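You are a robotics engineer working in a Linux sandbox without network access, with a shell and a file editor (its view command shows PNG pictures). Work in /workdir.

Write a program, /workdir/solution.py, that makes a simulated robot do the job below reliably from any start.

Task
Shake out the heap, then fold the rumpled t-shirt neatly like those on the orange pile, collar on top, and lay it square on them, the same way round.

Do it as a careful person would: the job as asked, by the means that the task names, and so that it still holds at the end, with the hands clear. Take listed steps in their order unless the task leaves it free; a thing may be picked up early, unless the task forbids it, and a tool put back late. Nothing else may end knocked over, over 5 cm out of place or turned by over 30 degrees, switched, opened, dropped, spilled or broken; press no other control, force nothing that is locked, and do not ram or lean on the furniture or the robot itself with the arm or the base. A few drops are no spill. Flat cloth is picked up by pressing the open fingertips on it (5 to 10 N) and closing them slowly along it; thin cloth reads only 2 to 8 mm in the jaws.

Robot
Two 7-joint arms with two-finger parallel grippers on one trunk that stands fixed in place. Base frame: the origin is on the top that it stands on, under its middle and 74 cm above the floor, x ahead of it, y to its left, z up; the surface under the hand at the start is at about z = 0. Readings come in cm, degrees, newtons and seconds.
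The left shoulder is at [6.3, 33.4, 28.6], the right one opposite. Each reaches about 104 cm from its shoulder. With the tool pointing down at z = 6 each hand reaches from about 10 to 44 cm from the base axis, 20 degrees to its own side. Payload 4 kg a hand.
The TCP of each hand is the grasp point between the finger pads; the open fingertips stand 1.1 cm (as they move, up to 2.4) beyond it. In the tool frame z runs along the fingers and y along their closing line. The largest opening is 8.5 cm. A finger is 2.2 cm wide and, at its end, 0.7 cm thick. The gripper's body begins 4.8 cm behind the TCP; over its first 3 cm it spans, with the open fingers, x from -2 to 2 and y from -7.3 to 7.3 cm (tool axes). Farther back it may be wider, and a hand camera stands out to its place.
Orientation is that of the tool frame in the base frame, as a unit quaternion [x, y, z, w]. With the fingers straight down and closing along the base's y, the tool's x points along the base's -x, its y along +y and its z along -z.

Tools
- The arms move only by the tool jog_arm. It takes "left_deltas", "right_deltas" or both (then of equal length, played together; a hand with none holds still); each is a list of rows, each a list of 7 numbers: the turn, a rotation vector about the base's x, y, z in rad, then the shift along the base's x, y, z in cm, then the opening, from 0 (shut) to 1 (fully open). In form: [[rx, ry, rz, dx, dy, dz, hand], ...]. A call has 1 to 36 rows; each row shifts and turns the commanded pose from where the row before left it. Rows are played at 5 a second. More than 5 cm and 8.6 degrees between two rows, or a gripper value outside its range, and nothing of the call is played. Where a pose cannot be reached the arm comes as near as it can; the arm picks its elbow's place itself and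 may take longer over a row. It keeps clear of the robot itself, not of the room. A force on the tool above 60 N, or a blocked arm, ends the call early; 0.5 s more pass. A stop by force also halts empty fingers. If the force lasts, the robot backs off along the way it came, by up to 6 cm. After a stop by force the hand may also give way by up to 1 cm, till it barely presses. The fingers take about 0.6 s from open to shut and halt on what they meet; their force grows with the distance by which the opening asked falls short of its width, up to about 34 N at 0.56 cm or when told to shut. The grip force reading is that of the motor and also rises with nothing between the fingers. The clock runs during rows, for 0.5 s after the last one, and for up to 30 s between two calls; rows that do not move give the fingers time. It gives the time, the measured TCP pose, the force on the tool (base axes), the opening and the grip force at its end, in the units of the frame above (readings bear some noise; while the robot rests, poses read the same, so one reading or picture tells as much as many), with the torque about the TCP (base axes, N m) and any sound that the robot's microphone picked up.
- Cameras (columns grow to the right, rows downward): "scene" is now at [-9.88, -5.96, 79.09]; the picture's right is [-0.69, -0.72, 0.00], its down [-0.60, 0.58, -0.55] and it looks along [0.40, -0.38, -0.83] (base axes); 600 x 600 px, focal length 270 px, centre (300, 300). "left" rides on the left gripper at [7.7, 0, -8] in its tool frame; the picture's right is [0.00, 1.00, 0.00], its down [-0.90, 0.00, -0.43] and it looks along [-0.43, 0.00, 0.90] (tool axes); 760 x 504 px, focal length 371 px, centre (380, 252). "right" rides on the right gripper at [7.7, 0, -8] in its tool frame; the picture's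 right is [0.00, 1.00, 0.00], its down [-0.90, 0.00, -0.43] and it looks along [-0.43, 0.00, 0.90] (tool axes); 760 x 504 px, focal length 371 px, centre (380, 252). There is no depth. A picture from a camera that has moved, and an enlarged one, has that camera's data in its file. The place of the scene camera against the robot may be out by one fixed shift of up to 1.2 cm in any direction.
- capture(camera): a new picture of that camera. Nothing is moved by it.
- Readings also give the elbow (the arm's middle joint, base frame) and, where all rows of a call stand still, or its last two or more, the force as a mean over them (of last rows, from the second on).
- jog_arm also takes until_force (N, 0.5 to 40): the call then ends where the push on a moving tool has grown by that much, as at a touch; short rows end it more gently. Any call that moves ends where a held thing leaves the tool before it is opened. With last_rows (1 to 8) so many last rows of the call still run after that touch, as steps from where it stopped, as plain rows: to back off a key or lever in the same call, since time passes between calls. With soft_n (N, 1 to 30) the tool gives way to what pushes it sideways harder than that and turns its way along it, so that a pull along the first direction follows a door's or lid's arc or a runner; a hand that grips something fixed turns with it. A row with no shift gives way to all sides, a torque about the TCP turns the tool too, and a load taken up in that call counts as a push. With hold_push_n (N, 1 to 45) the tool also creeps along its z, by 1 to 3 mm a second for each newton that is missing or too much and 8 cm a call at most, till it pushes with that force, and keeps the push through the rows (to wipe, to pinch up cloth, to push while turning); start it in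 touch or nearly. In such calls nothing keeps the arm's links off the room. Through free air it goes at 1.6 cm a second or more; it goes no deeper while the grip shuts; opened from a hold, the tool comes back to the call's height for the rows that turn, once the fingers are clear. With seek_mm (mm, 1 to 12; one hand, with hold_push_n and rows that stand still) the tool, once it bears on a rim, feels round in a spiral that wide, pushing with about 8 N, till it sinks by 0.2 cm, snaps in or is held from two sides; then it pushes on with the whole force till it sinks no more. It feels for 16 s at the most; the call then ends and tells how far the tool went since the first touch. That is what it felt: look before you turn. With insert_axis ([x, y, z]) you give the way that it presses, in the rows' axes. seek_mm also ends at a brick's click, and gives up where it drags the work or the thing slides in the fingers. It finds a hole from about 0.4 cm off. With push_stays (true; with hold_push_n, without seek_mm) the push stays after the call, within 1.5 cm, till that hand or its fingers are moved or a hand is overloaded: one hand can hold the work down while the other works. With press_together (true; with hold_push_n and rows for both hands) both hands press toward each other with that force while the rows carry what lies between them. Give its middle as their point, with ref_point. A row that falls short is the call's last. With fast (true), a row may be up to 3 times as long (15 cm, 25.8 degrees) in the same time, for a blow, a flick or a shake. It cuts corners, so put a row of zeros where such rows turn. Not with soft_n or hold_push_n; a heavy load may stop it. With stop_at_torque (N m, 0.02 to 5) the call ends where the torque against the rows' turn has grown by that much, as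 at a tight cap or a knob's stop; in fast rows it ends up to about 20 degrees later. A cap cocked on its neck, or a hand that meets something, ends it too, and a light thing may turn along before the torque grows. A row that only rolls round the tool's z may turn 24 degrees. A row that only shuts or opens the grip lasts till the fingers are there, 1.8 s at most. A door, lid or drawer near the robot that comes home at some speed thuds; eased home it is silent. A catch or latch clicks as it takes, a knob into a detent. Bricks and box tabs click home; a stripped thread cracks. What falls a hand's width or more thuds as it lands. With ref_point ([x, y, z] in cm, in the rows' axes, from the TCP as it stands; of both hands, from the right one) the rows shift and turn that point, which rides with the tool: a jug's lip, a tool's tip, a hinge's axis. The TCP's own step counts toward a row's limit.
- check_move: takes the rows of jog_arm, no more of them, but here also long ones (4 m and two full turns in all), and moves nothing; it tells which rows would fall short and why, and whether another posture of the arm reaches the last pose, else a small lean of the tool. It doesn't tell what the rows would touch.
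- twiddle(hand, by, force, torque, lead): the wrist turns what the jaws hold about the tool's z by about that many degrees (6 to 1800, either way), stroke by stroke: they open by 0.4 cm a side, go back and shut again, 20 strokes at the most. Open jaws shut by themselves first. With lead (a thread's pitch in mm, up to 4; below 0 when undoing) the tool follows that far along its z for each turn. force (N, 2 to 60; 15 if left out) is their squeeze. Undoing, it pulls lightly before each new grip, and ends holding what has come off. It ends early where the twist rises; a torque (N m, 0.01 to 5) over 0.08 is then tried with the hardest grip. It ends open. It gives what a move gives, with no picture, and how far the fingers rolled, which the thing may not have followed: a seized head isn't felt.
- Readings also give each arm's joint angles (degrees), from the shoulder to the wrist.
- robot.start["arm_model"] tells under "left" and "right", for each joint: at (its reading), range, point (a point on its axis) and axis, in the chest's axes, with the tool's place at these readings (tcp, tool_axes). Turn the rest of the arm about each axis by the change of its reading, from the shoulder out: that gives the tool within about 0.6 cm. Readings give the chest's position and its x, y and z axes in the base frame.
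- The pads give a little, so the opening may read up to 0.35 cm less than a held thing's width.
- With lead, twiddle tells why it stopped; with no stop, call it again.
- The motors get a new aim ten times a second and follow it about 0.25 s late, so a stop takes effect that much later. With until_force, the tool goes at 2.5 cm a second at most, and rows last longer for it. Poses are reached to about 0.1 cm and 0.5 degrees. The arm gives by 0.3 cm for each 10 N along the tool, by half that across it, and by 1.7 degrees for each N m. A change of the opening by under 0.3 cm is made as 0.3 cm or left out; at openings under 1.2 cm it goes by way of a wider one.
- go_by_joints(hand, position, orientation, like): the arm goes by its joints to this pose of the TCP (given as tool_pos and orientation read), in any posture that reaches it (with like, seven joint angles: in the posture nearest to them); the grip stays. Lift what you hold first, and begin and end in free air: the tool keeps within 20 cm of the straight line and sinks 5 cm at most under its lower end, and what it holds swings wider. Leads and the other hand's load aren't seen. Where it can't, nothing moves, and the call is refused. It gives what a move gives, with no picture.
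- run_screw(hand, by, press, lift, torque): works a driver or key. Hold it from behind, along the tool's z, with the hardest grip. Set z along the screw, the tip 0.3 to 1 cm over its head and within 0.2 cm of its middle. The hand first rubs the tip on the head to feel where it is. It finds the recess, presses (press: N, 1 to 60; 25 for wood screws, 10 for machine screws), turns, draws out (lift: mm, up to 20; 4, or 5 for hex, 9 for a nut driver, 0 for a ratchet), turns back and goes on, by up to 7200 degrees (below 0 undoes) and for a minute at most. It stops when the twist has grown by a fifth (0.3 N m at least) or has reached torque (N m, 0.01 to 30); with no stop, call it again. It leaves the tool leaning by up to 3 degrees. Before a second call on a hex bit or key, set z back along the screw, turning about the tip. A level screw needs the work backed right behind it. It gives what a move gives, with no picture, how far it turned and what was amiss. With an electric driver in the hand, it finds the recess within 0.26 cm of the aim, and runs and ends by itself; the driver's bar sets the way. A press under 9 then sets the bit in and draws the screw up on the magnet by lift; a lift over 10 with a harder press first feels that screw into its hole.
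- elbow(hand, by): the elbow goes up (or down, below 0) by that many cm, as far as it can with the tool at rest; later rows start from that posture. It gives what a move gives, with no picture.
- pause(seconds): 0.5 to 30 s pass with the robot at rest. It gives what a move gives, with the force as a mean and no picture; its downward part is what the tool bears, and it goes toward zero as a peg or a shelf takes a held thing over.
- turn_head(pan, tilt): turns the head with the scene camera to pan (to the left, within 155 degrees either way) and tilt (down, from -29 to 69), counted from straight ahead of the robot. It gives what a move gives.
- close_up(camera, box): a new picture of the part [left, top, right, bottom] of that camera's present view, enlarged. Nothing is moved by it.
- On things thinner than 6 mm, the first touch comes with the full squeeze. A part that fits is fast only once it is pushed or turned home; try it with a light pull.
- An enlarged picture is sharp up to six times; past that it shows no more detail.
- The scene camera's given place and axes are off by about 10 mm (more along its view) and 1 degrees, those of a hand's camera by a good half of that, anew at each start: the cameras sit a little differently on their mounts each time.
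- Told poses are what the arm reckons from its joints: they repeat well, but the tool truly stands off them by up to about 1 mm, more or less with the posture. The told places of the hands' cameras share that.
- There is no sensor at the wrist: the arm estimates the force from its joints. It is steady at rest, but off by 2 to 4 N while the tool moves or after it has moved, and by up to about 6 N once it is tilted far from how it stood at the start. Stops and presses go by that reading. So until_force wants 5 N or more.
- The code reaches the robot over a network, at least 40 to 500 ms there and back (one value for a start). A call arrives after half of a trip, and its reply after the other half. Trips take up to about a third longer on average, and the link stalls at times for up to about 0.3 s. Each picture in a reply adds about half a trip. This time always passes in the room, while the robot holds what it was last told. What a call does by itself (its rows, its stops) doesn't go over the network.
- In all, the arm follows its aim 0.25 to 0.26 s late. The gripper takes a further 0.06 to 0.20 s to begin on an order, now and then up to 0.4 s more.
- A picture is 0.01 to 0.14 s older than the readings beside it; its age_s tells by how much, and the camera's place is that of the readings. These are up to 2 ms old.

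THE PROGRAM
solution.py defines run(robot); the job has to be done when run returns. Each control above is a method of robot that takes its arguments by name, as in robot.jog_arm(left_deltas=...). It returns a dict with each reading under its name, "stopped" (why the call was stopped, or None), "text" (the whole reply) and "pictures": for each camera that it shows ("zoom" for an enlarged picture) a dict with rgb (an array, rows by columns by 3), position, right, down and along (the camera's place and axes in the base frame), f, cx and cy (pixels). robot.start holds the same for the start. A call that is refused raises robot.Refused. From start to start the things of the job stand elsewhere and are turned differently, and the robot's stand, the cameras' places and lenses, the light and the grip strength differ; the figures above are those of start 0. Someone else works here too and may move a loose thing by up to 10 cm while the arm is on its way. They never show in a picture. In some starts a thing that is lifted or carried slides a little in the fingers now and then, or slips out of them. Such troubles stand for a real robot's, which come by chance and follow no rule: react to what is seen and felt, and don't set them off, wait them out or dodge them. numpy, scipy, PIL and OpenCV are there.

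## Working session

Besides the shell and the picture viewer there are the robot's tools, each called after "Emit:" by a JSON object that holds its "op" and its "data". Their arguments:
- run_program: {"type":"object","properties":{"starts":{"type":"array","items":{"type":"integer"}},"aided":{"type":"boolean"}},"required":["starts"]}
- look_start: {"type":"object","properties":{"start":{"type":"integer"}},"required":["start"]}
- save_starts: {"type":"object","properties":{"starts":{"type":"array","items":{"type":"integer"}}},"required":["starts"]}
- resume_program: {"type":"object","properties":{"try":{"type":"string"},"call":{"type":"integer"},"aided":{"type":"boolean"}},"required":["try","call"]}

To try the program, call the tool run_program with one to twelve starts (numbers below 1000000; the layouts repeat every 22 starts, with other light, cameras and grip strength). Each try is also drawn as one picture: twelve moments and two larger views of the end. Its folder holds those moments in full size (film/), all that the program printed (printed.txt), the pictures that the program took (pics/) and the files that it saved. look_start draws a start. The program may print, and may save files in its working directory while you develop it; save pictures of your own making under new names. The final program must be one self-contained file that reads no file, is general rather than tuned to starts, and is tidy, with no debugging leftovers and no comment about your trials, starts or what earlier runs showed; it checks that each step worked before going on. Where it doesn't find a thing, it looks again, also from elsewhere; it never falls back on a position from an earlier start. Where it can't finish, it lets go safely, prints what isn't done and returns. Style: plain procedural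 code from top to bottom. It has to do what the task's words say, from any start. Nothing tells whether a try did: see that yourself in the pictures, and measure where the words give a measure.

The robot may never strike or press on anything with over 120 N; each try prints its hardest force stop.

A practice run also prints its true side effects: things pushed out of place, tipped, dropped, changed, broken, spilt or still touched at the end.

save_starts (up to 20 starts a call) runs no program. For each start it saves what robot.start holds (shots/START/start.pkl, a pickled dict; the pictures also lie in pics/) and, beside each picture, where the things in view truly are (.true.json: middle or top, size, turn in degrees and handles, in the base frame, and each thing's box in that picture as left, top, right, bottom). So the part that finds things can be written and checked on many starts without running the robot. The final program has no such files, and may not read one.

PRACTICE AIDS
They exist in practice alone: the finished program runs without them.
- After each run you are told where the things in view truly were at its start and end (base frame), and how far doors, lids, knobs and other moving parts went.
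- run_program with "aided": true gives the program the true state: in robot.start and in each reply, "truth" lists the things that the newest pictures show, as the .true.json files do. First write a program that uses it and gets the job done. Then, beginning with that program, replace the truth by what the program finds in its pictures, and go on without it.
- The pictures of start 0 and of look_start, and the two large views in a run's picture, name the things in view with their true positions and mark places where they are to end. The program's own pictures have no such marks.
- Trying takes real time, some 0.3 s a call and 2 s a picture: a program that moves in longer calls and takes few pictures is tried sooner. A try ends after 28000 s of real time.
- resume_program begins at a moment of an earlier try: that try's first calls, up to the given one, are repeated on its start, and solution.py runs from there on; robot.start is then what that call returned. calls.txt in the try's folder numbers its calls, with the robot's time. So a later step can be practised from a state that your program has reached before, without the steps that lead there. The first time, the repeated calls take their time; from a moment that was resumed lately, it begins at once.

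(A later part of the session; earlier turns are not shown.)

```bash
cd /workdir; cat src/75_shirt.py src/80_opening.py
```

```text
# ---------------------------------------------------------------- the shirt's shape
# In the shirt's own frame the hem lies along x and the collar toward y.

HALF_OUTLINE = np.array([[17.7, 0], [17.6, 29.6], [21, 27.6], [27, 36.3], [17.3, 43.8], [6, 47.2], [0, 45.8]])
OUTLINE = np.vstack([HALF_OUTLINE, HALF_OUTLINE[-2::-1] * [-1, 1]])
SIDE_CORNERS = HALF_OUTLINE[[0, 3]]  # the hem's corner and the sleeve's tip
SIDE_GRIPS = SIDE_CORNERS + [[-INSET, 2], [-INSET, 0]]
HALF_WIDTH, SHIRT_LENGTH = 10.6, 47.0  # with both sides folded
END_INSET = 2.4  # cm from the folded sides to where the hands hold an end
FOLD_INSET = 3.0  # and from the last fold


def area(mask):
    return mask.sum() * PIXEL ** 2


def signed_distance(mask):
    """How far (cm) each pixel lies outside the mask; below 0 inside."""
    return PIXEL * (distance_transform_edt(~mask) - distance_transform_edt(mask))


SHAPE = signed_distance(cv2.fillPoly(np.zeros((320, 320), np.uint8),
                                     [np.round((OUTLINE + [40, 16]) / PIXEL).astype(np.int32)], 1) > 0)


def off_shirt(points):
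    """How far points of the shirt's frame lie outside its outline."""
    return map_coordinates(SHAPE, np.moveaxis((points + [40, 16]) / PIXEL, -1, 0)[::-1], order=1, mode="nearest")


def read(view, image, xy):
    """The values of an image of the plan view's size at the points."""
    return map_coordinates(image.astype(float), np.moveaxis((xy - view.xy[0, 0]) / PIXEL, -1, 0)[::-1], order=1, mode="nearest")


def shirt_view(view):
    """The plan view with the pile taken out of it, and with the shirt's patch and the seen part of its rim."""
    eye = view.pic["position"]
    on_top = eye[:2] + (view.xy - eye[:2]) * (eye[2] - known.pile_top) / (eye[2] - view.z)
    view.seen &= np.minimum(pile_distance(view.xy), pile_distance(on_top)) > 1.2
    cloth = view.cloth & view.seen & (np.minimum(*wall_distances(view.xy)) > -8)
    view.shirt = [*blobs(cv2.morphologyEx(cloth.astype(np.uint8), cv2.MORPH_CLOSE, disc(0.8)), 60), cloth & False][0]
    view.bare = view.seen & ~view.shirt
    view.rim = view.xy[view.shirt & (signed_distance(view.bare) < 1.5 * PIXEL)]
    return view


def beyond_fold(points, fold):
    """How far points lie beyond a fold, which is [heading, distance from the shirt's middle]."""
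    return (points - [0, 25]) @ unit(fold[0]) - fold[1]


def folded_over(points, fold):
    return points - 2 * np.maximum(beyond_fold(points, fold), 0)[..., None] * unit(fold[0])


def off_layers(points, fold):
    """How far points lie outside each of the two layers of the folded shirt."""
    beyond = beyond_fold(points, fold)
    return np.maximum([off_shirt(points), off_shirt(points - 2 * beyond[..., None] * unit(fold[0]))], beyond)


def radii(points, middle):
    """How far the points reach from the middle in each of 72 directions."""
    out = np.zeros(72)
    np.maximum.at(out, np.round(angle(points - middle) / 5).astype(int) % 72, length(points - middle))
    return out


def fit_sheet(view):
    """(misfit in cm, frame, fold) of the once folded shirt that matches the patch best."""
    grid, edge = square((0, 25), 80, 1.0).reshape(-1, 2), between(np.vstack([OUTLINE, OUTLINE[:1]]), 6)
    middle = view.xy[view.shirt].mean(0)
    turned = np.array([np.roll(radii(view.xy[view.shirt], middle), -k) for k in range(72)])
    guesses = []
    for fold in [(heading, distance) for heading in range(0, 360, 10) for distance in range(0, 22, 3)]:
        body = grid[off_layers(grid, fold).min(0) < 0]
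        errors = abs(turned - radii(body, body.mean(0))).mean(1)
        frame = np.array([*middle, 5.0 * errors.argmin()])
        guesses.append((errors.min(), *placed(-body.mean(0, keepdims=True), frame)[0], frame[2], *fold))
    to_bare, to_cloth, rim = signed_distance(view.bare), signed_distance(view.shirt), view.rim[::4]

    def misfit(x):
        model = placed(folded_over(edge, x[3:]), x[:3])
        uncovered = np.clip(read(view, to_cloth, model), 0, np.maximum(2 - 4 * read(view, to_bare, model), 0))
        return np.r_[off_layers(within(rim, x[:3]), x[3:]).min(0) / len(rim) ** 0.5, uncovered / len(edge) ** 0.5]

    best = min((least_squares(misfit, guess[1:], loss="soft_l1", f_scale=0.1, x_scale=[1, 1, 2, 3, 1], max_nfev=20)
                for guess in sorted(guesses)[:14]), key=lambda fit: length(fit.fun))
    return length(best.fun), best.x[:3], best.x[3:]


def outermost(view, guess, way, radius):
    """The point of the shirt's rim near the guess that lies farthest that way; the guess itself where the rim is hidden."""
    near = view.rim[length(view.rim - guess) < radius]
    return near[np.argmax(near @ way)] if view.seen[length(view.xy - guess) < 2.5].all() and len(near) else guess


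def side_grips(view, hem, sleeve, outward):
    """[(grips, outward heading)] for the side whose hem corner and sleeve tip lie about there; [] if they are not free."""
    along = normed(sleeve - hem)
    hem = outermost(view, outermost(view, hem, 0.6 * outward - along, 5) + 2 * along, outward, 1.2)
    edges = np.array([hem, outermost(view, sleeve, outward + 0.4 * along, 5)])
    free = pile_distance(edges).min() > 2 and view.shirt[length(view.xy - edges[1] + outward) < 2].any()
    return [(edges - INSET * outward, angle(outward))] if free else []


def fitted_sides(view):
    """The grips for each side whose hem corner and sleeve lie free, if the shirt lies flat or folded once."""
    misfit, frame, fold = fit_sheet(view)
    log('sheet',round(misfit,2),fold,'area',area(view.shirt))
    dbg(view,'sheet',view.shirt,lines=[placed(folded_over(between(np.vstack([OUTLINE,OUTLINE[:1]]),10),fold),frame)])
    sides = []
    for side in (1, -1) if misfit < 1.25 else ():
        beyond = beyond_fold(SIDE_CORNERS * [side, 1], fold)
        layer = int(beyond.sum() > 0)
        corners, grips = (folded_over(points * [side, 1], fold) for points in (SIDE_CORNERS, SIDE_GRIPS))
        if ((abs(beyond) < 5) | ((off_layers(grips, fold)[1 - layer] > 1.5) & ((beyond > 0) == layer))).all():
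            hem, sleeve = placed(corners, frame)
            sides += side_grips(view, hem, sleeve, unit(angle(sleeve - hem) + 90 * side * (2 * layer - 1)))
    return sides


def likely_side(view, ends):
    """The grips for the side from the tip of a spread shirt to the first of its held ends that is a side's length away."""
    tip = view.rim[np.argmax(abs((view.rim - ends[0]) @ unit(angle(ends[1] - ends[0]) + 90)))]
    for end, other in (ends, ends[::-1]):
        hem = outermost(view, end, normed(end - other), 7)
        outward = unit(angle(tip - hem) + 90)
        outward *= np.sign(outward @ (hem - other))
        armpit = read(view, signed_distance(view.shirt), between([hem, tip], 20)[8:]).max()
        if 30 < length(tip - hem) < 45 and armpit > 1.2:
            return side_grips(view, hem, tip, outward)
    return []


def facing_side(hem, sleeve):
    """1 if the print faces to the right of the line from the hem's corner to the sleeve that the shirt hangs by, else -1."""
    along = normed(SIDE_GRIPS[1] - SIDE_GRIPS[0])
    chest = within(square((0, 33), 28), np.array([*SIDE_GRIPS[0], angle(along)]))
    points = hem + chest[..., :1] * normed(sleeve - hem) - chest[..., 1:] * UP
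    view = view_of(scene_picture(points[::110, ::110].reshape(-1, 3)), points)
    closed = solid(cv2.morphologyEx(view.cloth.astype(np.uint8), cv2.MORPH_CLOSE, disc(0.8)) > 0)
    log('front: cloth',area(closed),'seen',area(view.seen),'print',area(printed(view,closed))); keep('front',view.rgb); _pickle.dump((view,hem,sleeve,DEV.shirt),open(f'front_{DEV.n:03d}.pkl','wb'))
    if area(closed) < 250:
        raise Failed("the shirt does not hang open")
    camera_on_right = unit(angle(sleeve - hem) - 90) @ (known.scene["position"] - hem)[:2] > 0
    return 1 if camera_on_right == (area(printed(view, closed)) > 4) else -1


def crease_frame(view, frame, side):
    """The frame, moved and turned so that the shirt's straight edge lies at x = side * HALF_WIDTH; None if none is seen."""
    for band in (6, 3):
        rim = within(view.rim, frame) - [side * HALF_WIDTH, 0]
        rim = rim[(abs(rim[:, 0]) < band) & (abs(rim[:, 1] - 22.5) < 19)][::3]
        if len(rim) < 20 or np.ptp(rim[:, 1]) < 18:
            return None
        slope, offset = theilslopes(rim[:, 0], rim[:, 1], method="joint")[:2]
        frame = np.array([*placed([[offset, 0]], frame)[0], frame[2] - np.degrees(np.arctan(slope))])
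    return frame


def reach_along(points, xs):
    """How far the points reach along y at each of the xs."""
    return np.array([points[abs(points[:, 0] - x) < 1.2, 1].max(initial=-99) for x in xs])


def from_hem(view, frame):
    """The frame, moved along its y to the shirt's hem, and the shirt's points in it."""
    points = within(view.xy[view.shirt], frame)
    hem = -np.median(reach_along(points * [1, -1], np.arange(-6, 7, 2)))
    return np.array([*placed([[0, hem]], frame)[0], frame[2]]), points - [0, hem]


def open_side(view, frame, side):
    """The frame of the once folded shirt, in it the grips of its open side, and whether it lies neatly and face down."""
    log('FRAME z',frame)
    crease = crease_frame(view, frame, side)
    planned=frame
    frame, points = from_hem(view, frame if crease is None else crease)
    dbg(view,'z',view.shirt,lines=[placed(ONCE_FOLDED*[side,1],frame)])
    rim = within(view.rim, frame) * [-side, 1]
    corner = rim[np.argmax(rim @ [0.6, -0.8])]
    hem = rim[np.argmax(rim[:, 0] - 3 * abs(rim[:, 1] - corner[1] - 2))]
    sleeve = rim[np.argmax(rim @ [0.96, 0.28] - 3 * np.maximum(hem[1] + 24 - rim[:, 1], 0))]
    neat = (crease is not None and 13.5 < hem[0] < 21.5 and abs(hem[1] - 2) < 4 and 24.3 < sleeve[0] < 30.5
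            and reach_along(points, (-7, -4, 4, 7)).min() > 43 and area(printed(view, view.shirt)) < 4)
    log('! open',crease is not None,within(frame[:2],planned),wrap(frame[2]-planned[2]).round(),hem,sleeve,reach_along(points, (-7, -4, 4, 7)).min(),area(printed(view, view.shirt)),neat)
    return frame, (np.array([hem, sleeve]) - [INSET, 0]) * [-side, 1], neat


def measure_strip(view, frame):
    """The frame of the shirt with both sides folded (its hem at y = 0), its length, and the grips at its shoulders."""
    log('FRAME strip',frame); dbg(view,'strip',view.shirt,lines=[placed(STRIP,frame)])
    edges = [crease_frame(view, frame, side) for side in (1, -1)]
    if any(edge is None for edge in edges):
        raise Untidy("the folded sides are not straight")
    ends = np.array([placed([[side * HALF_WIDTH, 0], [side * HALF_WIDTH, 45]], edge) for side, edge in zip((1, -1), edges)])
    frame, points = from_hem(view, np.array([*ends[:, 0].mean(0), angle(ends[:, 1].mean(0) - ends[:, 0].mean(0)) - 90]))
    xs = (length(ends[0, 1] - ends[1, 1]) / 2 - END_INSET) * np.array([1, -1])
    width, size, shoulders = np.ptp(points[:, 0]), points[:, 1].max(), reach_along(points, xs)
    log('! strip',length(ends[0]-ends[1]),'wide',round(width,1),'len',round(size,1),'shoulders',shoulders)
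    if abs(width - 2 * HALF_WIDTH) > 3 or abs(size - SHIRT_LENGTH) > 3 or size - shoulders.min() > 4.5:
        raise Untidy("the sides are not folded neatly")
    return frame, size, np.c_[xs, shoulders - INSET]


def measure_packet(view, frame):
    """The frame of the wholly folded shirt, which like the pile's has x toward the collar, its length and its fold's grips."""
    log('FRAME packet',frame); dbg(view,'packet',view.shirt)
    if area(view.shirt) < 300:
        raise Untidy("the folded shirt was not seen")
    box, _, fill = box_of(view, view.shirt)
    box[2] = frame[2] + wrap(4 * (box[2] - frame[2])) / 4
    points = within(view.xy[view.shirt], box)
    size, (likeness, front) = np.ptp(points, axis=0), find_face(view.pic, view.z, known.pile_face, box)
    log('! packet',size,round(100*fill),round(100*likeness),within(front[:2],box),front[2]-box[2])
    if (abs(size - known.pile_size - 0.8) > 2.6).any() or fill < 0.84 or likeness < 0.6 or abs(within(front, box)[1]) > 2.8:
        raise Untidy("the shirt is not folded like those on the pile")
    ys = (size[1] / 2 - END_INSET) * np.array([1, -1])
    return box, size[0], np.c_[FOLD_INSET - reach_along(points[:, ::-1] * [1, -1], ys), ys]


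# ---------------------------------------------------------------- shaking the shirt out
# Spread between a corner of its hem (at +x) and the far sleeve, the shirt lies as a sheet that is folded once.

SHEET = np.array([[29, -1], [15, 21], [19, 27], [10, 33], [-14, 24], [-23, 13], [-28, -1]])
SHEET_TIP = SHEET[3]
SHEET_GRIPS = np.array([[24.5, 0], [8, 29]])  # at the hem's corner and the sleeve of its free side


def find_shirt():
    """A plan view of the shirt on the table, looking first where it was last put."""
    size = 84
    for look in (watch, watch, watch, look_down, watch):
        view = look(known.shirt, size, 0.5)
        follow_pile(view.pic, 2.5)
        view = shirt_view(view)
        expected, known.shirt = known.shirt, view.xy[view.shirt].mean(0) if view.shirt.any() else known.shirt
        if view.shirt.any() and size == 84 and length(known.shirt - expected) < 14:
            dbg(view,'shirt',view.shirt); log('shirt area',area(view.shirt))
            return view
        size = 84 if view.shirt.any() else 170
    known.shirt, known.held = known.pile[:2], None
    raise Untidy("the shirt was not seen on the table")


def take_heap(heap, floor):
    """Take the top of the heap in the hand that reaches it best, deeper each time that the fingers shut on nothing."""
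    hand = min(HANDS, key=lambda h: reach_cost(h, at([heap] * 2, [5, 40])).sum() + 0.02 * length(heap - known.shoulder[h][:2]))
    path = plan_strokes({hand: at([heap] * 3, [floor, 20, 40])}, 0, 90)[1][hand]
    pose = changed(path[0], opening=4.5)
    approach({hand: changed(path, 5 * UP)}, {hand: changed(pose, (9 - floor) * UP)})
    for z in () if floor else (6.5, 3):
        play({hand: [changed(pose, z * UP), changed(pose, z * UP, 0)]})
        if holds(hand):
            return hand
    pinch({hand: path}, pose[3] + 90)
    return hand


def take_corner(hand, view, corner):
    """Pinch a corner of the shirt."""
    points = view.xy[view.shirt]
    outward = normed(corner - points[length(points - corner) < 5].mean(0))
    pinch(plan_strokes({hand: at([corner - INSET * outward] * 3, [0, 15, 30])}, angle(outward), 30)[1], angle(outward))


def take_far_corner(view, best_hand):
    """Pinch a corner that stands out, far from where the shirt was last held; best_hand does if it can. Gives the hand."""
    middle, rim = view.xy[view.shirt].mean(0), view.rim
    corners = rim[np.unique(np.argmax(rim @ unit(np.arange(0, 360, 15)).T, 0))]
    grips = at(corners - INSET * normed(corners - middle), 0)
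    bluntness = np.array([area(view.shirt & (length(view.xy - corner) < 8)) for corner in corners])
    costs = 0.2 * bluntness - length(corners[:, None] - known.held).min(1) + np.random.default_rng().normal(0, 1, len(corners))
    hand, corner = np.unravel_index(np.argmin([costs + 0.5 * reach_cost(h, grips) + 8 * (h != best_hand) for h in HANDS]),
                                    (2, len(corners)))
    dbg(view,'apex',view.shirt,[corners[corner],*known.held])
    take_corner(HANDS[hand], view, corners[corner])
    return HANDS[hand]


def trail(hand, high, low, tail):
    """Lift the shirt high and shake it, then draw it down and along so that its lowest tip lies on the table."""
    run, now, other = high - low, fingertips(hand), OTHER[hand]
    own = np.array([[0, 0, high], [run / 2, 0, (high + low) / 2], [run, 0, low]])

    def reach(frames):
        points = {hand: placed(own, frames), other: placed([[run - tail, 0, 0]] * 3, frames)}
        return (pair_cost(*(points[h][:, 2:] for h in HANDS)) + reach_cost(hand, points[hand]).max(1)
                + 0.02 * length(frames[:, :2] - now[:2]))

    frame = best_frames([[-3, -5], [run + 4, -8], [run + 4, 8], [-3, 5]], reach)[0][1]
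    own, known.shirt = placed(own, frame), placed([[run / 2, 0]], frame)[0]
    log('trail frame',frame)
    points = np.vstack([between([now, at(now + 0.3 * (own[0] - now), max(now[2], 0.6 * high)), own[0]], 2), own[1:]])
    path = plan_strokes({hand: np.vstack([now, points])}, slack=120)[1][hand]
    make_way(hand, path)
    follow({hand: path[1:2]})
    ready_elbows({hand: path[2:]})
    follow({hand: path[2:5]})
    shake([hand])
    follow({hand: path[5:]})
    return placed([[run - tail, 0]], frame)[0]


def take_tip(hand, tip):
    """Pinch the tip of the tail that trails from the other hand, looking for it anew if that fails."""
    holder = fingertips(OTHER[hand])[:2]
    for tries_left in (2, 1, 0):
        view = shirt_view(look_down(tip, 70, 0.5, [hand], 46 - 4 * tries_left))
        if view.shirt.any():
            points = view.xy[view.shirt]
            tip = points[np.argmax(points @ normed(tip - holder))]
            dbg(view,'tip',view.shirt,[tip,holder]); log('tip',tip)
            try:
                return take_corner(hand, view, tip)
            except Missed:
                pass
    raise Failed("the shirt's tip was not caught")


def by_hand(pair, first_hand):
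    return dict(zip((first_hand, OTHER[first_hand]), pair))


def in_hands(pair, first_hand, frames):
    """Each hand's path of the pair, placed in the frames."""
    return by_hand([placed(points, frames) for points in pair], first_hand)


def rough_cost(pair, first_hand, frames):
    return pair_cost(**in_hands(pair, first_hand, frames))


def spread_points(span, swing, drop=35):
    """The hem's and the sleeve's paths that lay down the hanging sheet, which at first is swung round its lowest tip."""
    y, z = np.array([(drop + 2.5, drop + 4), (drop + 2, drop - 1), (drop / 2 + 2, drop / 2 + 2.5), (1.5, 6), (0, 1)]).T
    tips, along = np.c_[0 * y + SHEET_TIP[0], y], unit(swing * y / y[0])
    return np.array([at(tips + (end - SHEET_TIP[0]) * along, z) for end in (span / 2, -span / 2)])


@remembered
def spread_places():
    """(cost, frame, mirror, swing, hem's hand) of the best places for spreading the shirt and taking its free side."""
    places = []
    for side, hand, swing in product((1, -1), HANDS, (0, 22)):
        mirror = np.array([SIGNS[hand], side, 1])
        laying, grips = spread_points(53, swing)[:, [4, 2, 0]] * mirror, SHEET_GRIPS * mirror[:2]
        taking = joined(at(grips, 0), at(grips, 15))

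        def taking_costs(frames):
            return [rough_cost(taking, h, frames) + hold_cost(h) for h in HANDS]

        def reach(frames):
            tips = placed(SHEET_TIP * [[1, side], [-1, side]], frames)
            cramped = np.maximum(7 - pile_distance(tips), 0) ** 2 @ [1, 0.15][::SIGNS[hand]]
            return rough_cost(laying, hand, frames) + np.minimum(*taking_costs(frames)) + cramped + 0.2 * swing

        for cost, frame in best_frames(SHEET * mirror[:2], reach, 3):
            taker, outward = HANDS[np.argmin(taking_costs(frame))], angle(mirror[:2] * [31, 18])
            cost += pinch_cost(taking, taker, frame, outward, 30) - rough_cost(taking, taker, frame)
            cost += pinch_cost(laying, hand, frame, 90 - 90 * SIGNS[hand], 90) - rough_cost(laying, hand, frame)
            places.append((cost, frame, mirror, swing, hand))
    places = sorted(places, key=lambda place: place[0])
    log('places spread',[(round(c),f.round().tolist(),m[1],s,h) for c,f,m,s,h in places[:5]])
    return places[:4]


def spread(tip_hand):
    """Stretch the shirt between the two hands, shake it out and lay it down. Its lowest tip is mostly a hem's corner."""
    starts = {h: fingertips(h) for h in HANDS}

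    def plans():
        for rough, frame, mirror, swing, hand in spread_places():
            points = np.hstack([spread_points(39, swing)[:, :1], spread_points(53, swing)]) * mirror
            cost, paths = plan_carry(starts, in_hands(points, hand, frame), slack=90)
            log('spread',rough,frame,mirror,cost,swing,hand,tip_hand)
            yield rough + 0.5 * cost + 25 * (hand != tip_hand), paths, placed(mirror[None, :2] * [0, 15], frame)[0]

    _, paths, known.shirt = cheapest(plans(), spread_places()[0][0] + 25)
    ready_elbows(paths)
    paths = carry(paths)
    apart = paths["left"][1:, :3] - paths["right"][1:, :3]
    wider = normed(at(apart, 0)) * (stretch(58) - 53) / 2
    paths = {h: changed(paths[h][1:], sign * wider) for h, sign in SIGNS.items()}
    follow({h: [path[0]] * 2 for h, path in paths.items()})
    shake(HANDS, 2)
    snap('hang')
    follow({h: path[1:] for h, path in paths.items()}, 4.0)
    known.held, known.fold = np.array([fingertips(h)[:2] for h in (tip_hand, OTHER[tip_hand])]), None
    release(HANDS, 3 * normed(apart[-1, :2]) * [[1], [-1]])


def shake_out(hand):
    """With the shirt in one hand: find its lowest corner for the other hand, and spread it between them."""
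    take_tip(OTHER[hand], trail(hand, 60, 26, 31))
    spread(OTHER[hand])


def lay_down(hand, high):
    """Shake what the hand holds and lay it on the free table at length."""
    trail(hand, high, 4, 0)
    known.held, known.fold = fingertips(hand)[None, :2], None
    release([hand])


def loosen():
    """Pick up the heap, or the shirt from where it was put on the pile, shake it and lay it down."""
    on_pile = pile_distance(known.shirt) < -5
    if on_pile:
        known.held = known.shirt[None]
    else:
        find_shirt()
    lay_down(take_heap(known.shirt, known.pile_top * on_pile), 42)


def let_go():
    """Let down what the hands hold, on the free table, and open them."""
    holding = [h for h in HANDS if holds(h) and fingertips(h)[2] > 9][:1]
    try:
        release([h for h in HANDS if not known.pose[h][6] and h not in holding])
        for hand in holding:
            lay_down(hand, max(fingertips(hand)[2], 36))
    except Failed as why:
        print(f"Letting go where the hands are: {why}.")
    release([h for h in HANDS if not known.pose[h][6]])
```

```bash
cd /workdir; cat src/85_folding.py src/99_run.py dev/devtools.py
```

```text
# ---------------------------------------------------------------- the folds and their places
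# The shirt is folded face down: one side, then the other, then the shoulders onto the hem. It goes to the pile by
# that last fold. A pair of paths has the hem's before the sleeve's, or that toward the shirt's +x before the other.

SIDE_SPAN = length(SIDE_GRIPS[1] - SIDE_GRIPS[0])
SHOULDER_GRIPS = np.array([[HALF_WIDTH - END_INSET, 42.5], [END_INSET - HALF_WIDTH, 42.5]])
STRIP = np.array([[HALF_WIDTH, 0], [HALF_WIDTH, SHIRT_LENGTH], [-HALF_WIDTH, SHIRT_LENGTH], [-HALF_WIDTH, 0]])
ONCE_FOLDED = np.vstack([STRIP[:2], HALF_OUTLINE[-2::-1] * [-1, 1]])
SLANT = 0.12


def joined(*parts):
    """One pair of paths from pairs of points and pairs of paths."""
    return np.concatenate([np.reshape(part, (2, -1, 3)) for part in parts], 1)


def over(starts, creases, height):
    """The paths on which held cloth goes from the starts to their mirror images beyond the creases."""
    out = (starts - creases)[:, None]
    rise = length(out) * [0.55, 0.72, 0.52, 0] + [1.5, 1.5, 1.5, height]
    return at(creases[:, None] + out * np.array([[0.65], [0], [-0.65], [-1]]), rise)


def first_fold_points(side, span=SIDE_SPAN):
    """The paths that lay down the shirt which hangs by one side, and fold that side over along side * x."""
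    crease = np.array([[-31.5, 43], [-31, 38.5], [-22, 32], [-7.5, 19], [0.3, 9.3]] + [[HALF_WIDTH, 1.5]] * 4)
    flap = np.array([[0, 1]] * 4 + [[0.45, 0.89], [0.87, 0.5], [0, 0.8], [-0.7, 0.55], [-1, 0]])
    behind, pair = HALF_WIDTH - crease[:, 0], []
    for x, y in SIDE_GRIPS:
        across, up = (crease + (x - HALF_WIDTH + 0.6) * flap).T
        pair.append(np.c_[side * across, y + SLANT * behind, up + SLANT * (20 - y) * np.minimum(behind / 15, 1)])
    middle = np.mean(pair, 0)
    return middle + normed(pair - middle) * (span - np.linspace(0, 1.5, len(flap)))[:, None] / 2


def open_grips(side):
    """Where the open side is held, when the other one is folded along side * x."""
    return SIDE_GRIPS * [-side, 1]


def second_fold_points(side, grips):
    """The paths that fold the open side over: with the collar in the middle, and a little farther at the springy hem."""
    at_sleeve = np.clip(HALF_WIDTH + 2 * (abs(grips[1, 0]) - SIDE_GRIPS[1, 0]), 9.8, 11.4)
    start, end = np.array([[8.8, 3], [at_sleeve, 36]]) * [-side, 1]
    along = normed(end - start)
    return joined(at(grips, 0), over(grips, start + ((grips - start) @ along)[:, None] * along, 1.8))


def halving_points(grips=SHOULDER_GRIPS, size=SHIRT_LENGTH):
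    """The paths that fold the shoulders onto the hem."""
    return joined(at(grips, 0), over(grips, np.c_[grips[:, 0], [size / 2 - 0.3] * 2], 2.5))


def stacking_points(ys=SHOULDER_GRIPS[:, 0], size=SHIRT_LENGTH / 2 + 1):
    """The paths, in the pile's frame, that lay the folded shirt on it, collar first, as it hangs by its last fold."""
    end, drop = size / 2 - 0.4, size - FOLD_INSET + 0.2
    way = (-1, drop + 4), (-1, drop + 1.2), (1.5, drop - 2.5), (0.57 * drop, 0.52 * drop), (0.86 * drop, 5), (drop, 2)
    return np.array([[[end - back, y, known.pile_top + z] for back, z in way] for y in ys])


def pinch_cost(pair, first_hand, frame, outward, slack):
    """The planned cost of a pair of paths in the frame, which start with a pinch."""
    return plan_strokes(in_hands(pair, first_hand, frame), frame[2] + outward, slack)[0]


@remembered
def stacking_hand():
    """The hand that takes the folded shirt's +x side to the pile."""
    return min(HANDS, key=lambda hand: pinch_cost(stacking_points()[:, [1, 3, -1]], hand, known.pile, 0, 0))


def plan_stacking(frame, size, grips):
    """(cost, paths) to take the folded shirt, which lies in the frame with x toward its collar, to the pile."""
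    starts = by_hand(placed(at(grips, 0), frame), stacking_hand())
    return plan_carry(starts, in_hands(stacking_points(grips[:, 1], size), stacking_hand(), known.pile), frame[2] + 180)


def halved(frame, size=SHIRT_LENGTH):
    """The frame of the folded shirt, with x toward the collar, that comes from a strip in the frame."""
    return np.array([*placed([[0, size / 4]], frame)[0], frame[2] - 90])


@remembered
def first_fold_places(side, hem_hand, next_hand=None):
    """(cost, frame) of the best places for the first fold, and for all that follows or for next_hand to take the other hem."""
    outline, fold = ONCE_FOLDED * [side, 1], SHOULDER_GRIPS * [1, 0.5]
    steps = [(first_fold_points(side)[:, [-1, 5, 3, 1]], [hem_hand], 0, 0)]
    if next_hand:
        steps += [(joined(at(open_grips(side), 0), at(open_grips(side), 5)), [next_hand], 90 + 90 * side, 30)]
    else:
        steps += [(second_fold_points(side, open_grips(side))[:, [0, 2, -1]], HANDS, 90 + 90 * side, 30),
                  (halving_points(SHOULDER_GRIPS + [0, 2])[:, [0, 2, -1]], HANDS, 90, 45),
                  (joined(at(fold, 0), at(fold, 12)), [stacking_hand()], 90, 15)]

    def cramped(frames):
        corners = placed(np.vstack([SIDE_CORNERS * [-side, 1], SHOULDER_GRIPS + [0, 2]]), frames)
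        return (np.maximum(4 - table_room(corners), 0) ** 2).sum(-1)

    def reach(frames):
        costs = [np.min([rough_cost(pair, hand, frames) for hand in hands], 0) for pair, hands, *_ in steps]
        return 0.3 * costs[0] + sum(costs[1:]) + cramped(frames)

    def planned(frame):
        arms = np.array([pinch_cost(pair, min(hands, key=lambda hand: rough_cost(pair, hand, frame)), frame, *how)
                         for pair, hands, *how in steps])
        return 0.6 * arms.sum() + np.maximum(arms[1:] - 50, 0).sum() + cramped(frame) + crowding_cost(placed(covered(outline), frame), 4)

    places = sorted(((planned(frame), frame) for _, frame in best_frames(outline, reach, 6 if next_hand else 12, 4, 5)),
                    key=lambda place: place[0])[:4]
    places[0] = refined(planned, *places[0], outline.mean(0))
    if not next_hand:
        grips = np.c_[[FOLD_INSET - SHIRT_LENGTH / 4] * 2, SHOULDER_GRIPS[:, 0]]
        stacking = np.array([plan_stacking(halved(frame), SHIRT_LENGTH / 2, grips)[0] for _, frame in places])
        log('places stacking',stacking)
        places = sorted(((cost + 0.3 * more, frame) for (cost, frame), more in zip(places, stacking)), key=lambda place: place[0])
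    log('places',side,hem_hand,next_hand,[(round(c),f.round().tolist()) for c,f in places])
    return places


def laying_options(side, hem_hand):
    """(cost, frame, way, whether folding goes on from there) for laying down the shirt that hangs by that side.

    Where the room does not let the folding go on, it is laid so that its other side can be taken.
    """
    best = {(s, h): first_fold_places(s, h)[0][0] for s in (1, -1) for h in HANDS}
    next_hand = min(best, key=best.get)[1]
    changing = 25 + min(best[-side, next_hand], min(best.values()) + 80)
    options = [(cost, frame, side, True) for cost, frame in first_fold_places(side, hem_hand)]
    if options[0][0] > changing:
        options += [(cost + changing, frame, way, False) for way in (1, -1)
                    for cost, frame in first_fold_places(way, hem_hand, next_hand)]
    return sorted(options, key=lambda option: option[0])[:3]


def hold_cost(hem_hand):
    """What it adds to the cost of folding, if the hem is taken in this hand rather than in the other one."""
    costs = {h: np.mean([laying_options(side, h)[0][0] for side in (1, -1)]) for h in HANDS}
    return 0.6 * (costs[hem_hand] - min(costs.values()))


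def showing_points(hem_hand, near):
    """Points from which the shirt hangs by one side, with its face or its back toward the scene camera."""
    points = np.c_[[0, 0], SIDE_GRIPS[:, 1] - 19, SIDE_GRIPS[:, 0] + 31][:, None]

    def reach(frames):
        sight = frames[:, :2] - known.scene["position"][:2]
        return (rough_cost(points, hem_hand, frames) + 20 * (1 - abs((normed(sight) * unit(frames[:, 2])).sum(1)))
                + 0.1 * abs(length(sight) - 50) + 0.03 * length(frames[:, :2] - near))

    return in_hands(points, hem_hand, best_frames([[-4, -20], [4, -20], [4, 26], [-4, 26]], reach)[0][1])


# ---------------------------------------------------------------- folding

def take_side(sides):
    """Hang the shirt by the hem's corner and the sleeve of one of the sides. Gives the hem's hand, or None if it cannot."""
    extra = {h: hold_cost(h) for h in HANDS}
    options = [(pair_cost(**by_hand(at(grips, 0)[:, None], h)), by_hand(at(grips, 0), h), outward, h)
               for grips, outward in sides for h in HANDS]

    def plans():
        for rough, starts, outward, hand in sorted(options, key=lambda option: option[0] + extra[option[3]]):
            if rough < 130:
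                cost, paths = plan_carry(starts, showing_points(hand, starts[hand][:2]), outward, 30)
                if path_clearance({h: opened(path[[0, 0]], outward) for h, path in paths.items()}) > 0.3:
                    yield cost + extra[hand], paths, outward, hand

    plan = cheapest(plans(), 60)
    log('take side',[round(o[0]) for o in options],plan[0])
    if plan[0] > 150:
        return None
    _, paths, outward, hem_hand = plan
    pinch(paths, outward)
    carry(paths)
    return hem_hand


def fold_first_side(hem_hand, span):
    """Lay the hanging shirt down and fold the held side over. True if it is then meant to lie ready for the next fold."""
    span = min(span - 1, SIDE_SPAN + 1.5)
    apart = fingertips("left") - fingertips("right")
    follow({h: [changed(known.pose[h], sign * (span - length(apart)) / 2 * normed(apart))] for h, sign in SIGNS.items()})
    shake(HANDS, 1)
    settle(HANDS)
    starts = {h: fingertips(h) for h in HANDS}
    side = facing_side(starts[hem_hand], starts[OTHER[hem_hand]])

    def plans():
        for rough, frame, way, last in laying_options(side, hem_hand):
            cost, paths = plan_carry(starts, in_hands(first_fold_points(way, span), hem_hand, frame), slack=30)
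            yield rough + 0.5 * cost, paths, frame, way, last

    cost, paths, frame, way, last = cheapest(plans(), laying_options(side, hem_hand)[0][0] + 25)
    log('first fold',way,hem_hand,round(cost),frame,'span',span,'side',side,last)
    known.shirt = placed([[-5 * way, 23]], frame)[0]
    paths = carry(paths)
    settle(HANDS)
    snap('zhang')
    follow({h: path[1:6] for h, path in paths.items()}, 3.5)
    follow({h: path[6:] for h, path in paths.items()}, 2.5)
    known.held, known.fold = fingertips(hem_hand)[None, :2], (frame, way)
    release(HANDS, -3.5 * way * unit(frame[2]))
    return last


def fold_over(points, frame, outward, slack, thickness):
    """Pinch the shirt's edge at the start of a pair of paths in the frame, fold it over and let go."""
    hands = sorted(HANDS, key=lambda hand: rough_cost(points, hand, frame))
    cost, paths = cheapest((plan_strokes(in_hands(points, hand, frame), outward, slack) for hand in hands), 25)
    log('! fold',round(cost))
    pinch(paths, outward, thickness)
    known.held, known.fold = frame[None, :2], None
    follow({h: path[1:] for h, path in paths.items()}, 2.7)
    release(HANDS, -3.5 * unit(outward))


def fold_second_side(frame, side):
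    """Fold the open side over, so that the strip is as wide as the pile. Gives the strip's frame."""
    frame, grips, neat = open_side(find_shirt(), frame, side)
    if not neat:
        raise Untidy("the first fold is not neat")
    fold_over(second_fold_points(side, grips), frame, frame[2] + 90 + 90 * side, 30, 0.1)
    known.shirt = placed([[0, 23]], frame)[0]
    return frame


def fold_in_half(frame):
    """Fold the strip's shoulders onto its hem. Gives the frame of the folded shirt, with x toward the collar."""
    frame, size, grips = measure_strip(find_shirt(), frame)
    fold_over(halving_points(grips, size), frame, frame[2] + 90, 45, 0.3)
    known.shirt = halved(frame, size)[:2]
    return halved(frame, size)


def lay_on_pile(frame):
    """Lift the folded shirt by its last fold and lay it on the pile. Gives the face that it had on the table."""
    if not follow_pile(look_down(known.pile, 44, known.pile_top).pic):
        raise Untidy("the pile's top does not lie free")
    view = shirt_view(look_down(frame, 50, 1.0))
    frame, size, grips = measure_packet(view, frame)
    cost, paths = plan_stacking(frame, size, grips)
    log('! move',round(cost))
    pinch(paths, frame[2] + 180, 0.5)
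    paths = carry(paths, 3.5)
    settle(HANDS)
    snap('over',26)
    follow({h: path[1:] for h, path in paths.items()}, 2.5)
    snap('down',22)
    known.shirt, known.held = known.pile[:2], None
    release(HANDS, -3.5 * unit(known.pile[2]))
    return face(view.pic, view.z, frame)


def check_stack(own_face):
    """Look whether the shirt has kept its shape and lies square on the pile, with nothing hanging over."""
    view = look_down(known.pile, 50, known.pile_top + 1)
    likeness, frame = find_face(view.pic, view.z, own_face, known.pile)
    eye, cloth = view.pic["position"], view.xy[[*blobs(view.cloth), view.seen][0]]
    beyond = np.min([pile_distance(eye[:2] + (cloth - eye[:2]) * (eye[2] - z) / (eye[2] - view.z))
                     for z in (0, view.z / 2, view.z + 1)], 0).max()
    off = within(frame, known.pile)
    dbg(view,'endclose',lines=[placed(np.array([[1,1],[1,-1],[-1,-1],[-1,1]])*known.pile_size/2,known.pile)]); log('FRAME endclose',known.pile)
    log('! done',round(100*likeness),off,frame[2]-known.pile[2],'beyond',round(beyond,1)); log('TRUTH',DEV.truth)
    if likeness < 0.75 or abs(off).max() > 2 or abs(frame[2] - known.pile[2]) > 7 or beyond > 2.6:
        raise Untidy("the shirt does not lie neatly and square on the pile")


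# ---------------------------------------------------------------- the job

TIME_LIMIT = 1200  # seconds, after which the shirt is not shaken out anew


def retried(step, *arguments):
    """Do a step, and again with a new look if the hands lost the cloth or found no way."""
    for _ in range(2):
        try:
            return step(*arguments)
        except Untidy:
            raise
        except Failed as why:
            print(f"Trying again: {why}.")
            log('FAILED',why,[f.name for f in _tb.extract_tb(_sys.exc_info()[2])][1:])
            let_go()
    return step(*arguments)


def free_sides(view):
    """The grips for the sides by which the shirt can be hung, going by its outline and by how it was laid down."""
    sides = fitted_sides(view)
    if not sides and known.fold:
        frame, grips, _ = open_side(view, *known.fold)
        if abs(length(grips[1] - grips[0]) - SIDE_SPAN) < 5:
            outward = unit(frame[2] + 90 + 90 * known.fold[1])
            sides = side_grips(view, *placed(grips, frame) + INSET * outward, outward)
    if not sides and len(known.held) == 2:
        sides = likely_side(view, known.held)
        log('! guess',len(sides))
    return sides


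def hang_by_side():
    """Shake the shirt out until one side lies free, and hang it by that. Gives the hem's hand and the hands' span."""
    for _ in range(10):
        dev_gate()
        if known.held is None:
            loosen()
        view = find_shirt()
        hem_hand = area(view.shirt) > 700 and take_side(free_sides(view))
        if not hem_hand:
            shake_out(take_far_corner(view, OTHER[spread_places()[0][-1]]))
            continue
        span = stretch(48)
        if span < 32:
            raise Failed("the hands do not hold one side of the shirt")
        if span < 45:
            return hem_hand, span
        spread(hem_hand)
    raise Failed("the shirt did not come open")


def fold_and_stack():
    for _ in range(4):
        if fold_first_side(*retried(hang_by_side)):
            break
    frame = retried(fold_second_side, *known.fold)
    frame = retried(fold_in_half, frame)
    own_face = retried(lay_on_pile, frame)
    retried(check_stack, own_face)


def run(robot):
    begin(robot)
    try:
        pics = survey()
        map_reach()
        find_pile_and_heap(pics)
    except Failed as why:
        print(f"Not done: {why}.")
        return
    known.held = known.fold = None
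    for _ in range(25):
        try:
            fold_and_stack()
            print("The shirt lies folded on the pile.")
            log('! SUCCESS')
            if not dev_again(): return
        except Failed as why:
            print(f"Starting over: {why}.")
            log('FAILED',why,[f.name for f in _tb.extract_tb(_sys.exc_info()[2])][1:])
            let_go()
        if known.reading["time"] > TIME_LIMIT:
            break
    print("Not done: the shirt does not lie neatly folded on the pile.")
# practice-only wrapper: logs calls and the true state
import time as _time, pickle as _pickle, os as _os, traceback as _tb
np.set_printoptions(precision=1,suppress=True,linewidth=220)
DEV=SimpleNamespace(f=open('log.txt','a'),t0=_time.time(),n=0,shirt=None,truth=None,k=0)
def log(*a): print(*a,file=DEV.f,flush=True)
def _note(r):
    if r.get('truth'):
        DEV.truth=r['truth']
        for t in r['truth']:
            if 'club' in t['name']: DEV.shirt=t
def own(i): return np.array(DEV.shirt['own_corners'][i])
def save_state():
    d={k:v for k,v in vars(known).items() if k not in('robot',)}
    _pickle.dump(d,open(f'state_{DEV.n}.pkl','wb')); log('## state saved at call',DEV.n)
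def load_state(robot,path):
    vars(known).update(_pickle.load(open(path,'rb'))); known.robot=robot; DEV.n=int(path.split('_')[-1][:-4])
def keep(name,img):
    DEV.k+=1; cv2.imwrite(f'dbg_{DEV.n:03d}_{name}.png',np.ascontiguousarray(img[...,::-1]) if img.ndim==3 else img)
class Logged:
    def __init__(s,r): s.r=r; s.start=r.start; s.Refused=r.Refused; _note(r.start)
    def __getattr__(s,name):
        def f(**k):
            if _time.time()-DEV.t0>WALL: raise OutOfTime()
            t=_time.time(); r=getattr(s.r,name)(**k); _note(r); DEV.n+=1
            if 'left_tool_pos' in r:
                with open('calls.pkl','ab') as fh: _pickle.dump((name,k,{a:b for a,b in r.items() if a not in('pictures','truth')}),fh)
            if 'left_tool_pos' in r:
                extra=[l[:230] for l in r['text'].split('\n') if not l.startswith(('left_','right_','chest','head','time','left joints','right joints','stop'))]
                rows=len(k.get('left_deltas',k.get('right_deltas',[])))
                o=' '.join(f"{h[0].upper()}{np.array(r[h+'_tool_pos'])} y{known.pose[h][3]:.0f} l{known.pose[h][4]:.0f},{known.pose[h][5]:.0f} w{r[h+'_width']} F{np.array(r[h+'_force'])}" for h in HANDS if h+'_deltas' in k or not rows)
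                log(f"[{DEV.n} {name}{rows} t={r['time']} wall={_time.time()-t:.0f}/{_time.time()-DEV.t0:.0f}]",o,r['stopped'] or '',extra or '')
                for h in HANDS:
                    e=length(arm_shape(h,known.pose[h])[0][0][-4]-r[h+'_elbow'])
                    if e>10 and h+'_deltas' in k: log('      ELBOW',h,'off by',round(e),r[h+'_joint angles'])
                if DEV.shirt and DEV.shirt!=getattr(DEV,'last',None): DEV.last=t=DEV.shirt; log('      own',t['own_corners'],'neck',t['neck'],'open',t['lies_open'],'top',t['top_z'])
            else: log(f'[{DEV.n} {name} {k if name!="check_move" else r["text"]}]')
            return r
        return f
def dbg(view,name,blob=None,pts=(),lines=()):
    im=view.rgb.copy(); im[~view.seen]//=2; labels=[]
    px=lambda p: tuple(np.round((np.asarray(p)[:2]-view.xy[0,0])/PIXEL).astype(int).tolist())
    if blob is not None: cv2.drawContours(im,cv2.findContours(blob.astype(np.uint8),cv2.RETR_EXTERNAL,cv2.CHAIN_APPROX_NONE)[0],-1,(255,255,0),1)
    for l in lines: cv2.polylines(im,[np.array([px(p) for p in l])],True,(0,255,0),1)
    for p in pts: cv2.circle(im,px(p),2,(0,255,0),-1)
    if DEV.shirt:
        for i,c in enumerate(DEV.shirt['own_corners']+[DEV.shirt['neck']]): cv2.circle(im,px(c),2,(0,0,255),-1); labels.append(('0123N'[i],px(c)))
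    im=np.ascontiguousarray(np.rot90(im[::-1],1)); n=len(im)
    for t,(u,v) in labels: cv2.putText(im,t,(n-1-v,n-1-u),0,0.4,(0,255,255),1)
    keep(name,im)
    _pickle.dump((dict(view.pic),view.xy[len(view.xy)//2,len(view.xy)//2],len(view.xy)*PIXEL,view.z,DEV.shirt,{k:getattr(known,k,None) for k in('room','pile','pile_size','pile_top','pose','shoulder')}),open(f'view_{DEV.n:03d}_{name}.pkl','wb'))
def snap(name,r=38):
    m=np.mean([fingertips(h) for h in HANDS if not known.pose[h][6]],0); m[2]=max(m[2]-18,m[2]/2)
    keep(name,take_picture('scene',m+r*np.array([known.scene['right'],-known.scene['right']]))['rgb'])
def start_no(): return int(_os.getcwd().split('start')[-1].split('_')[0])
def guarded(f):
    def g(robot):
        try: f(robot)
        except Exception: log(_tb.format_exc()); print(_tb.format_exc()[-300:])
    return g
```

```bash
cd /workdir; cat dev/sum.py; python3 dev/sum.py 017 | cut -c1-190 | head -230
```

```text
import sys,re,glob
run=sys.argv[1]
def r1(l): return re.sub(r'(\.\d)\d+',r'\1',re.sub(' +',' ',l.replace('np.float64','').replace('(','').replace(')','').replace("'",'')))
for d in ([f'/workdir/runs/{run}_start{s}' for s in sys.argv[2:]] or sorted(glob.glob(f'/workdir/runs/{run}_start*'))):
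    out=[]; n=0; last=''
    for l in open(d+'/log.txt'):
        l=l.rstrip(); m=re.match(r'\[(\d+) (\w+)',l)
        if m:
            n=m.group(1)
            if 'left the tool' in l: out.append(f'{n}:SLIP')
            elif re.search(r'stopped|out of reach|blocked',l) and m.group(2)!='elbow': out.append(f'{n}:'+re.search(r'(stopped|out of reach|blocked).{0,30}',l).group(0))
            w=re.search(r'wall=\d+/(\d+)',l); wall=w.group(1) if w else wall
        elif l.startswith('PINCH'): out.append('P'+l[6:].replace(' ','').replace('0.','.'))
        elif l.startswith('  File'): out.append(l.split()[-1])
        elif l.startswith('  stretch'):
            if out[-1].startswith('st'): out.pop()
            out.append('st'+'/'.join(l.split()[1:]))
        elif l.startswith('sheet'): out.append(f'{n}:sheet '+l.split()[1])
        elif l.startswith('take side'): out.append('take '+r1(l.split()[-1]))
        elif l.startswith('first fold'): out.append(f'{n}:Z '+' '.join(l.split()[2:5]))
        elif l.startswith('second fold'): out.append(f'{n}:B '+l.split()[3])
        elif l.startswith('FAILED'):
            t=f'F {l[7:30]}@'+r1(l.split('[')[-1].split(',')[-3 if l.count(',')>2 else 0])
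            if t!=last: out.append(f'{n}:'+t)
            last=t; continue
        elif l.startswith(('stack','!')): out.append(f'{n}:'+r1(l))
    print(d.split('start')[-1],f'({wall}s)',' '.join(out))
1 (4359s) 12:! pile at [ 33. 38.9 316.1] [22.5 20.8] 93 4.2 24:! pile 100 [-14. -1.7] -30.0 P[.0] 30:F the fingers did not shu@ take_far_corner 32:! pile 100 [-2.6 -8. ] -30.0 P[.48] P[.36] 
13 (4740s) 12:! pile at [ 42.2 43.2 326.3] [23.1 20.8] 92 3.6 P[.36] P[.31] st41.6/3.8 47:sheet 2.66 47:! guess 1 take 11.4 P[.53,.28] st38.0/4.3 57:Z -1 right 107 66:! open True [-0.6 2. ] 
16 (5117s) 12:! pile at [ 35.1 44.6 296.6] [22.9 20.5] 93 4.4 P[.0] 29:F the fingers did not shu@ take_far_corner P[.0] P[.25] P[.36] st54.5/0.6 70:sheet 1.07 70:! guess 0 take inf P[.31] P[
17 (4422s) 12:! pile at [ 31.7 39.8 310.6] [23.2 21. ] 92 4.2 24:! pile 100 [-13.5 10. ] 8.0 P[.26] P[.4] st54.4/4.6 53:! pile 100 [-9.5 -2. ] -30.0 53:sheet 1.35 53:! guess 1 take 13.2 P[.4
19 (4704s) 12:! pile at [ 35.4 35.3 302. ] [23.2 20.7] 92 3.4 P[.29] P[.32] st57.0/2.9 52:sheet 0.87 take 10.6 P[.4,.4] st40.5/3.3 63:Z 1 right 345 69:stopped in row 1 (right hand): the ar 6
2 (5056s) 12:! pile at [ 37.2 37.9 309.8] [23.2 20.7] 91 3.2 P[.29] P[.38] st54.4/4.4 53:sheet 2.26 53:! guess 0 take inf P[.38] P[.38] st54.5/4.0 81:sheet 0.69 take 16.8 P[.35,.45] st40.3/5
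3 (4677s) 12:! pile at [ 34.6 40.7 316.4] [23.2 21.4] 92 3.8 24:! pile 100 [-14.9 -3.2] -29.0 P[.25] P[.32] st53.4/2.5 55:! pile 100 [-12.9 0.2] -30.0 55:sheet 0.82 take 27.0 P[.61,.4] st40.
5 (4879s) 12:! pile at [ 39.6 48.1 315. ] [22.5 20.2] 93 4.0 P[.0] 29:F the fingers did not shu@ take_far_corner P[.04] P[.43] P[.32] st54.5/2.6 66:sheet 0.74 take 12.6 P[.48,.36] st40.5/2.8
6 (4481s) 12:! pile at [ 38.6 43.3 288.4] [23.1 20.9] 92 4.0 P[.36] P[.36] st57.0/3.6 52:sheet 0.84 take 14.5 P[.51,.44] st40.4/4.1 63:Z -1 right 137 69:out of reach, approached as far as th
7 (4324s) 13:! pile at [ 39.1 45.8 329. ] [22.6 20.6] 92 4.4 P[.0] 30:F the fingers did not shu@ take_far_corner P[.0] P[.0] P[.2] P[.4] st57.0/2.9 75:sheet 1.07 take 18.1 P[.28,.28] st40.4/
8 (4699s) 12:! pile at [ 54.9 -24.8 201.8] [23.1 21. ] 92 3.8 P[.24] P[.33] st54.4/3.1 51:sheet 1.45 51:! guess 0 take inf P[.24] P[.33] st54.5/4.9 79:sheet 1.75 79:! guess 0 take inf P[.24]
9 (4325s) 12:! pile at [ 33.9 43.4 317. ] [22.7 20.9] 93 4.0 P[.0] 29:F the fingers did not shu@ take_far_corner P[.28] P[.4] st57.1/3.3 61:sheet 0.75 take 10.8 P[.53,.28] st40.2/5.5 72:Z -1
```

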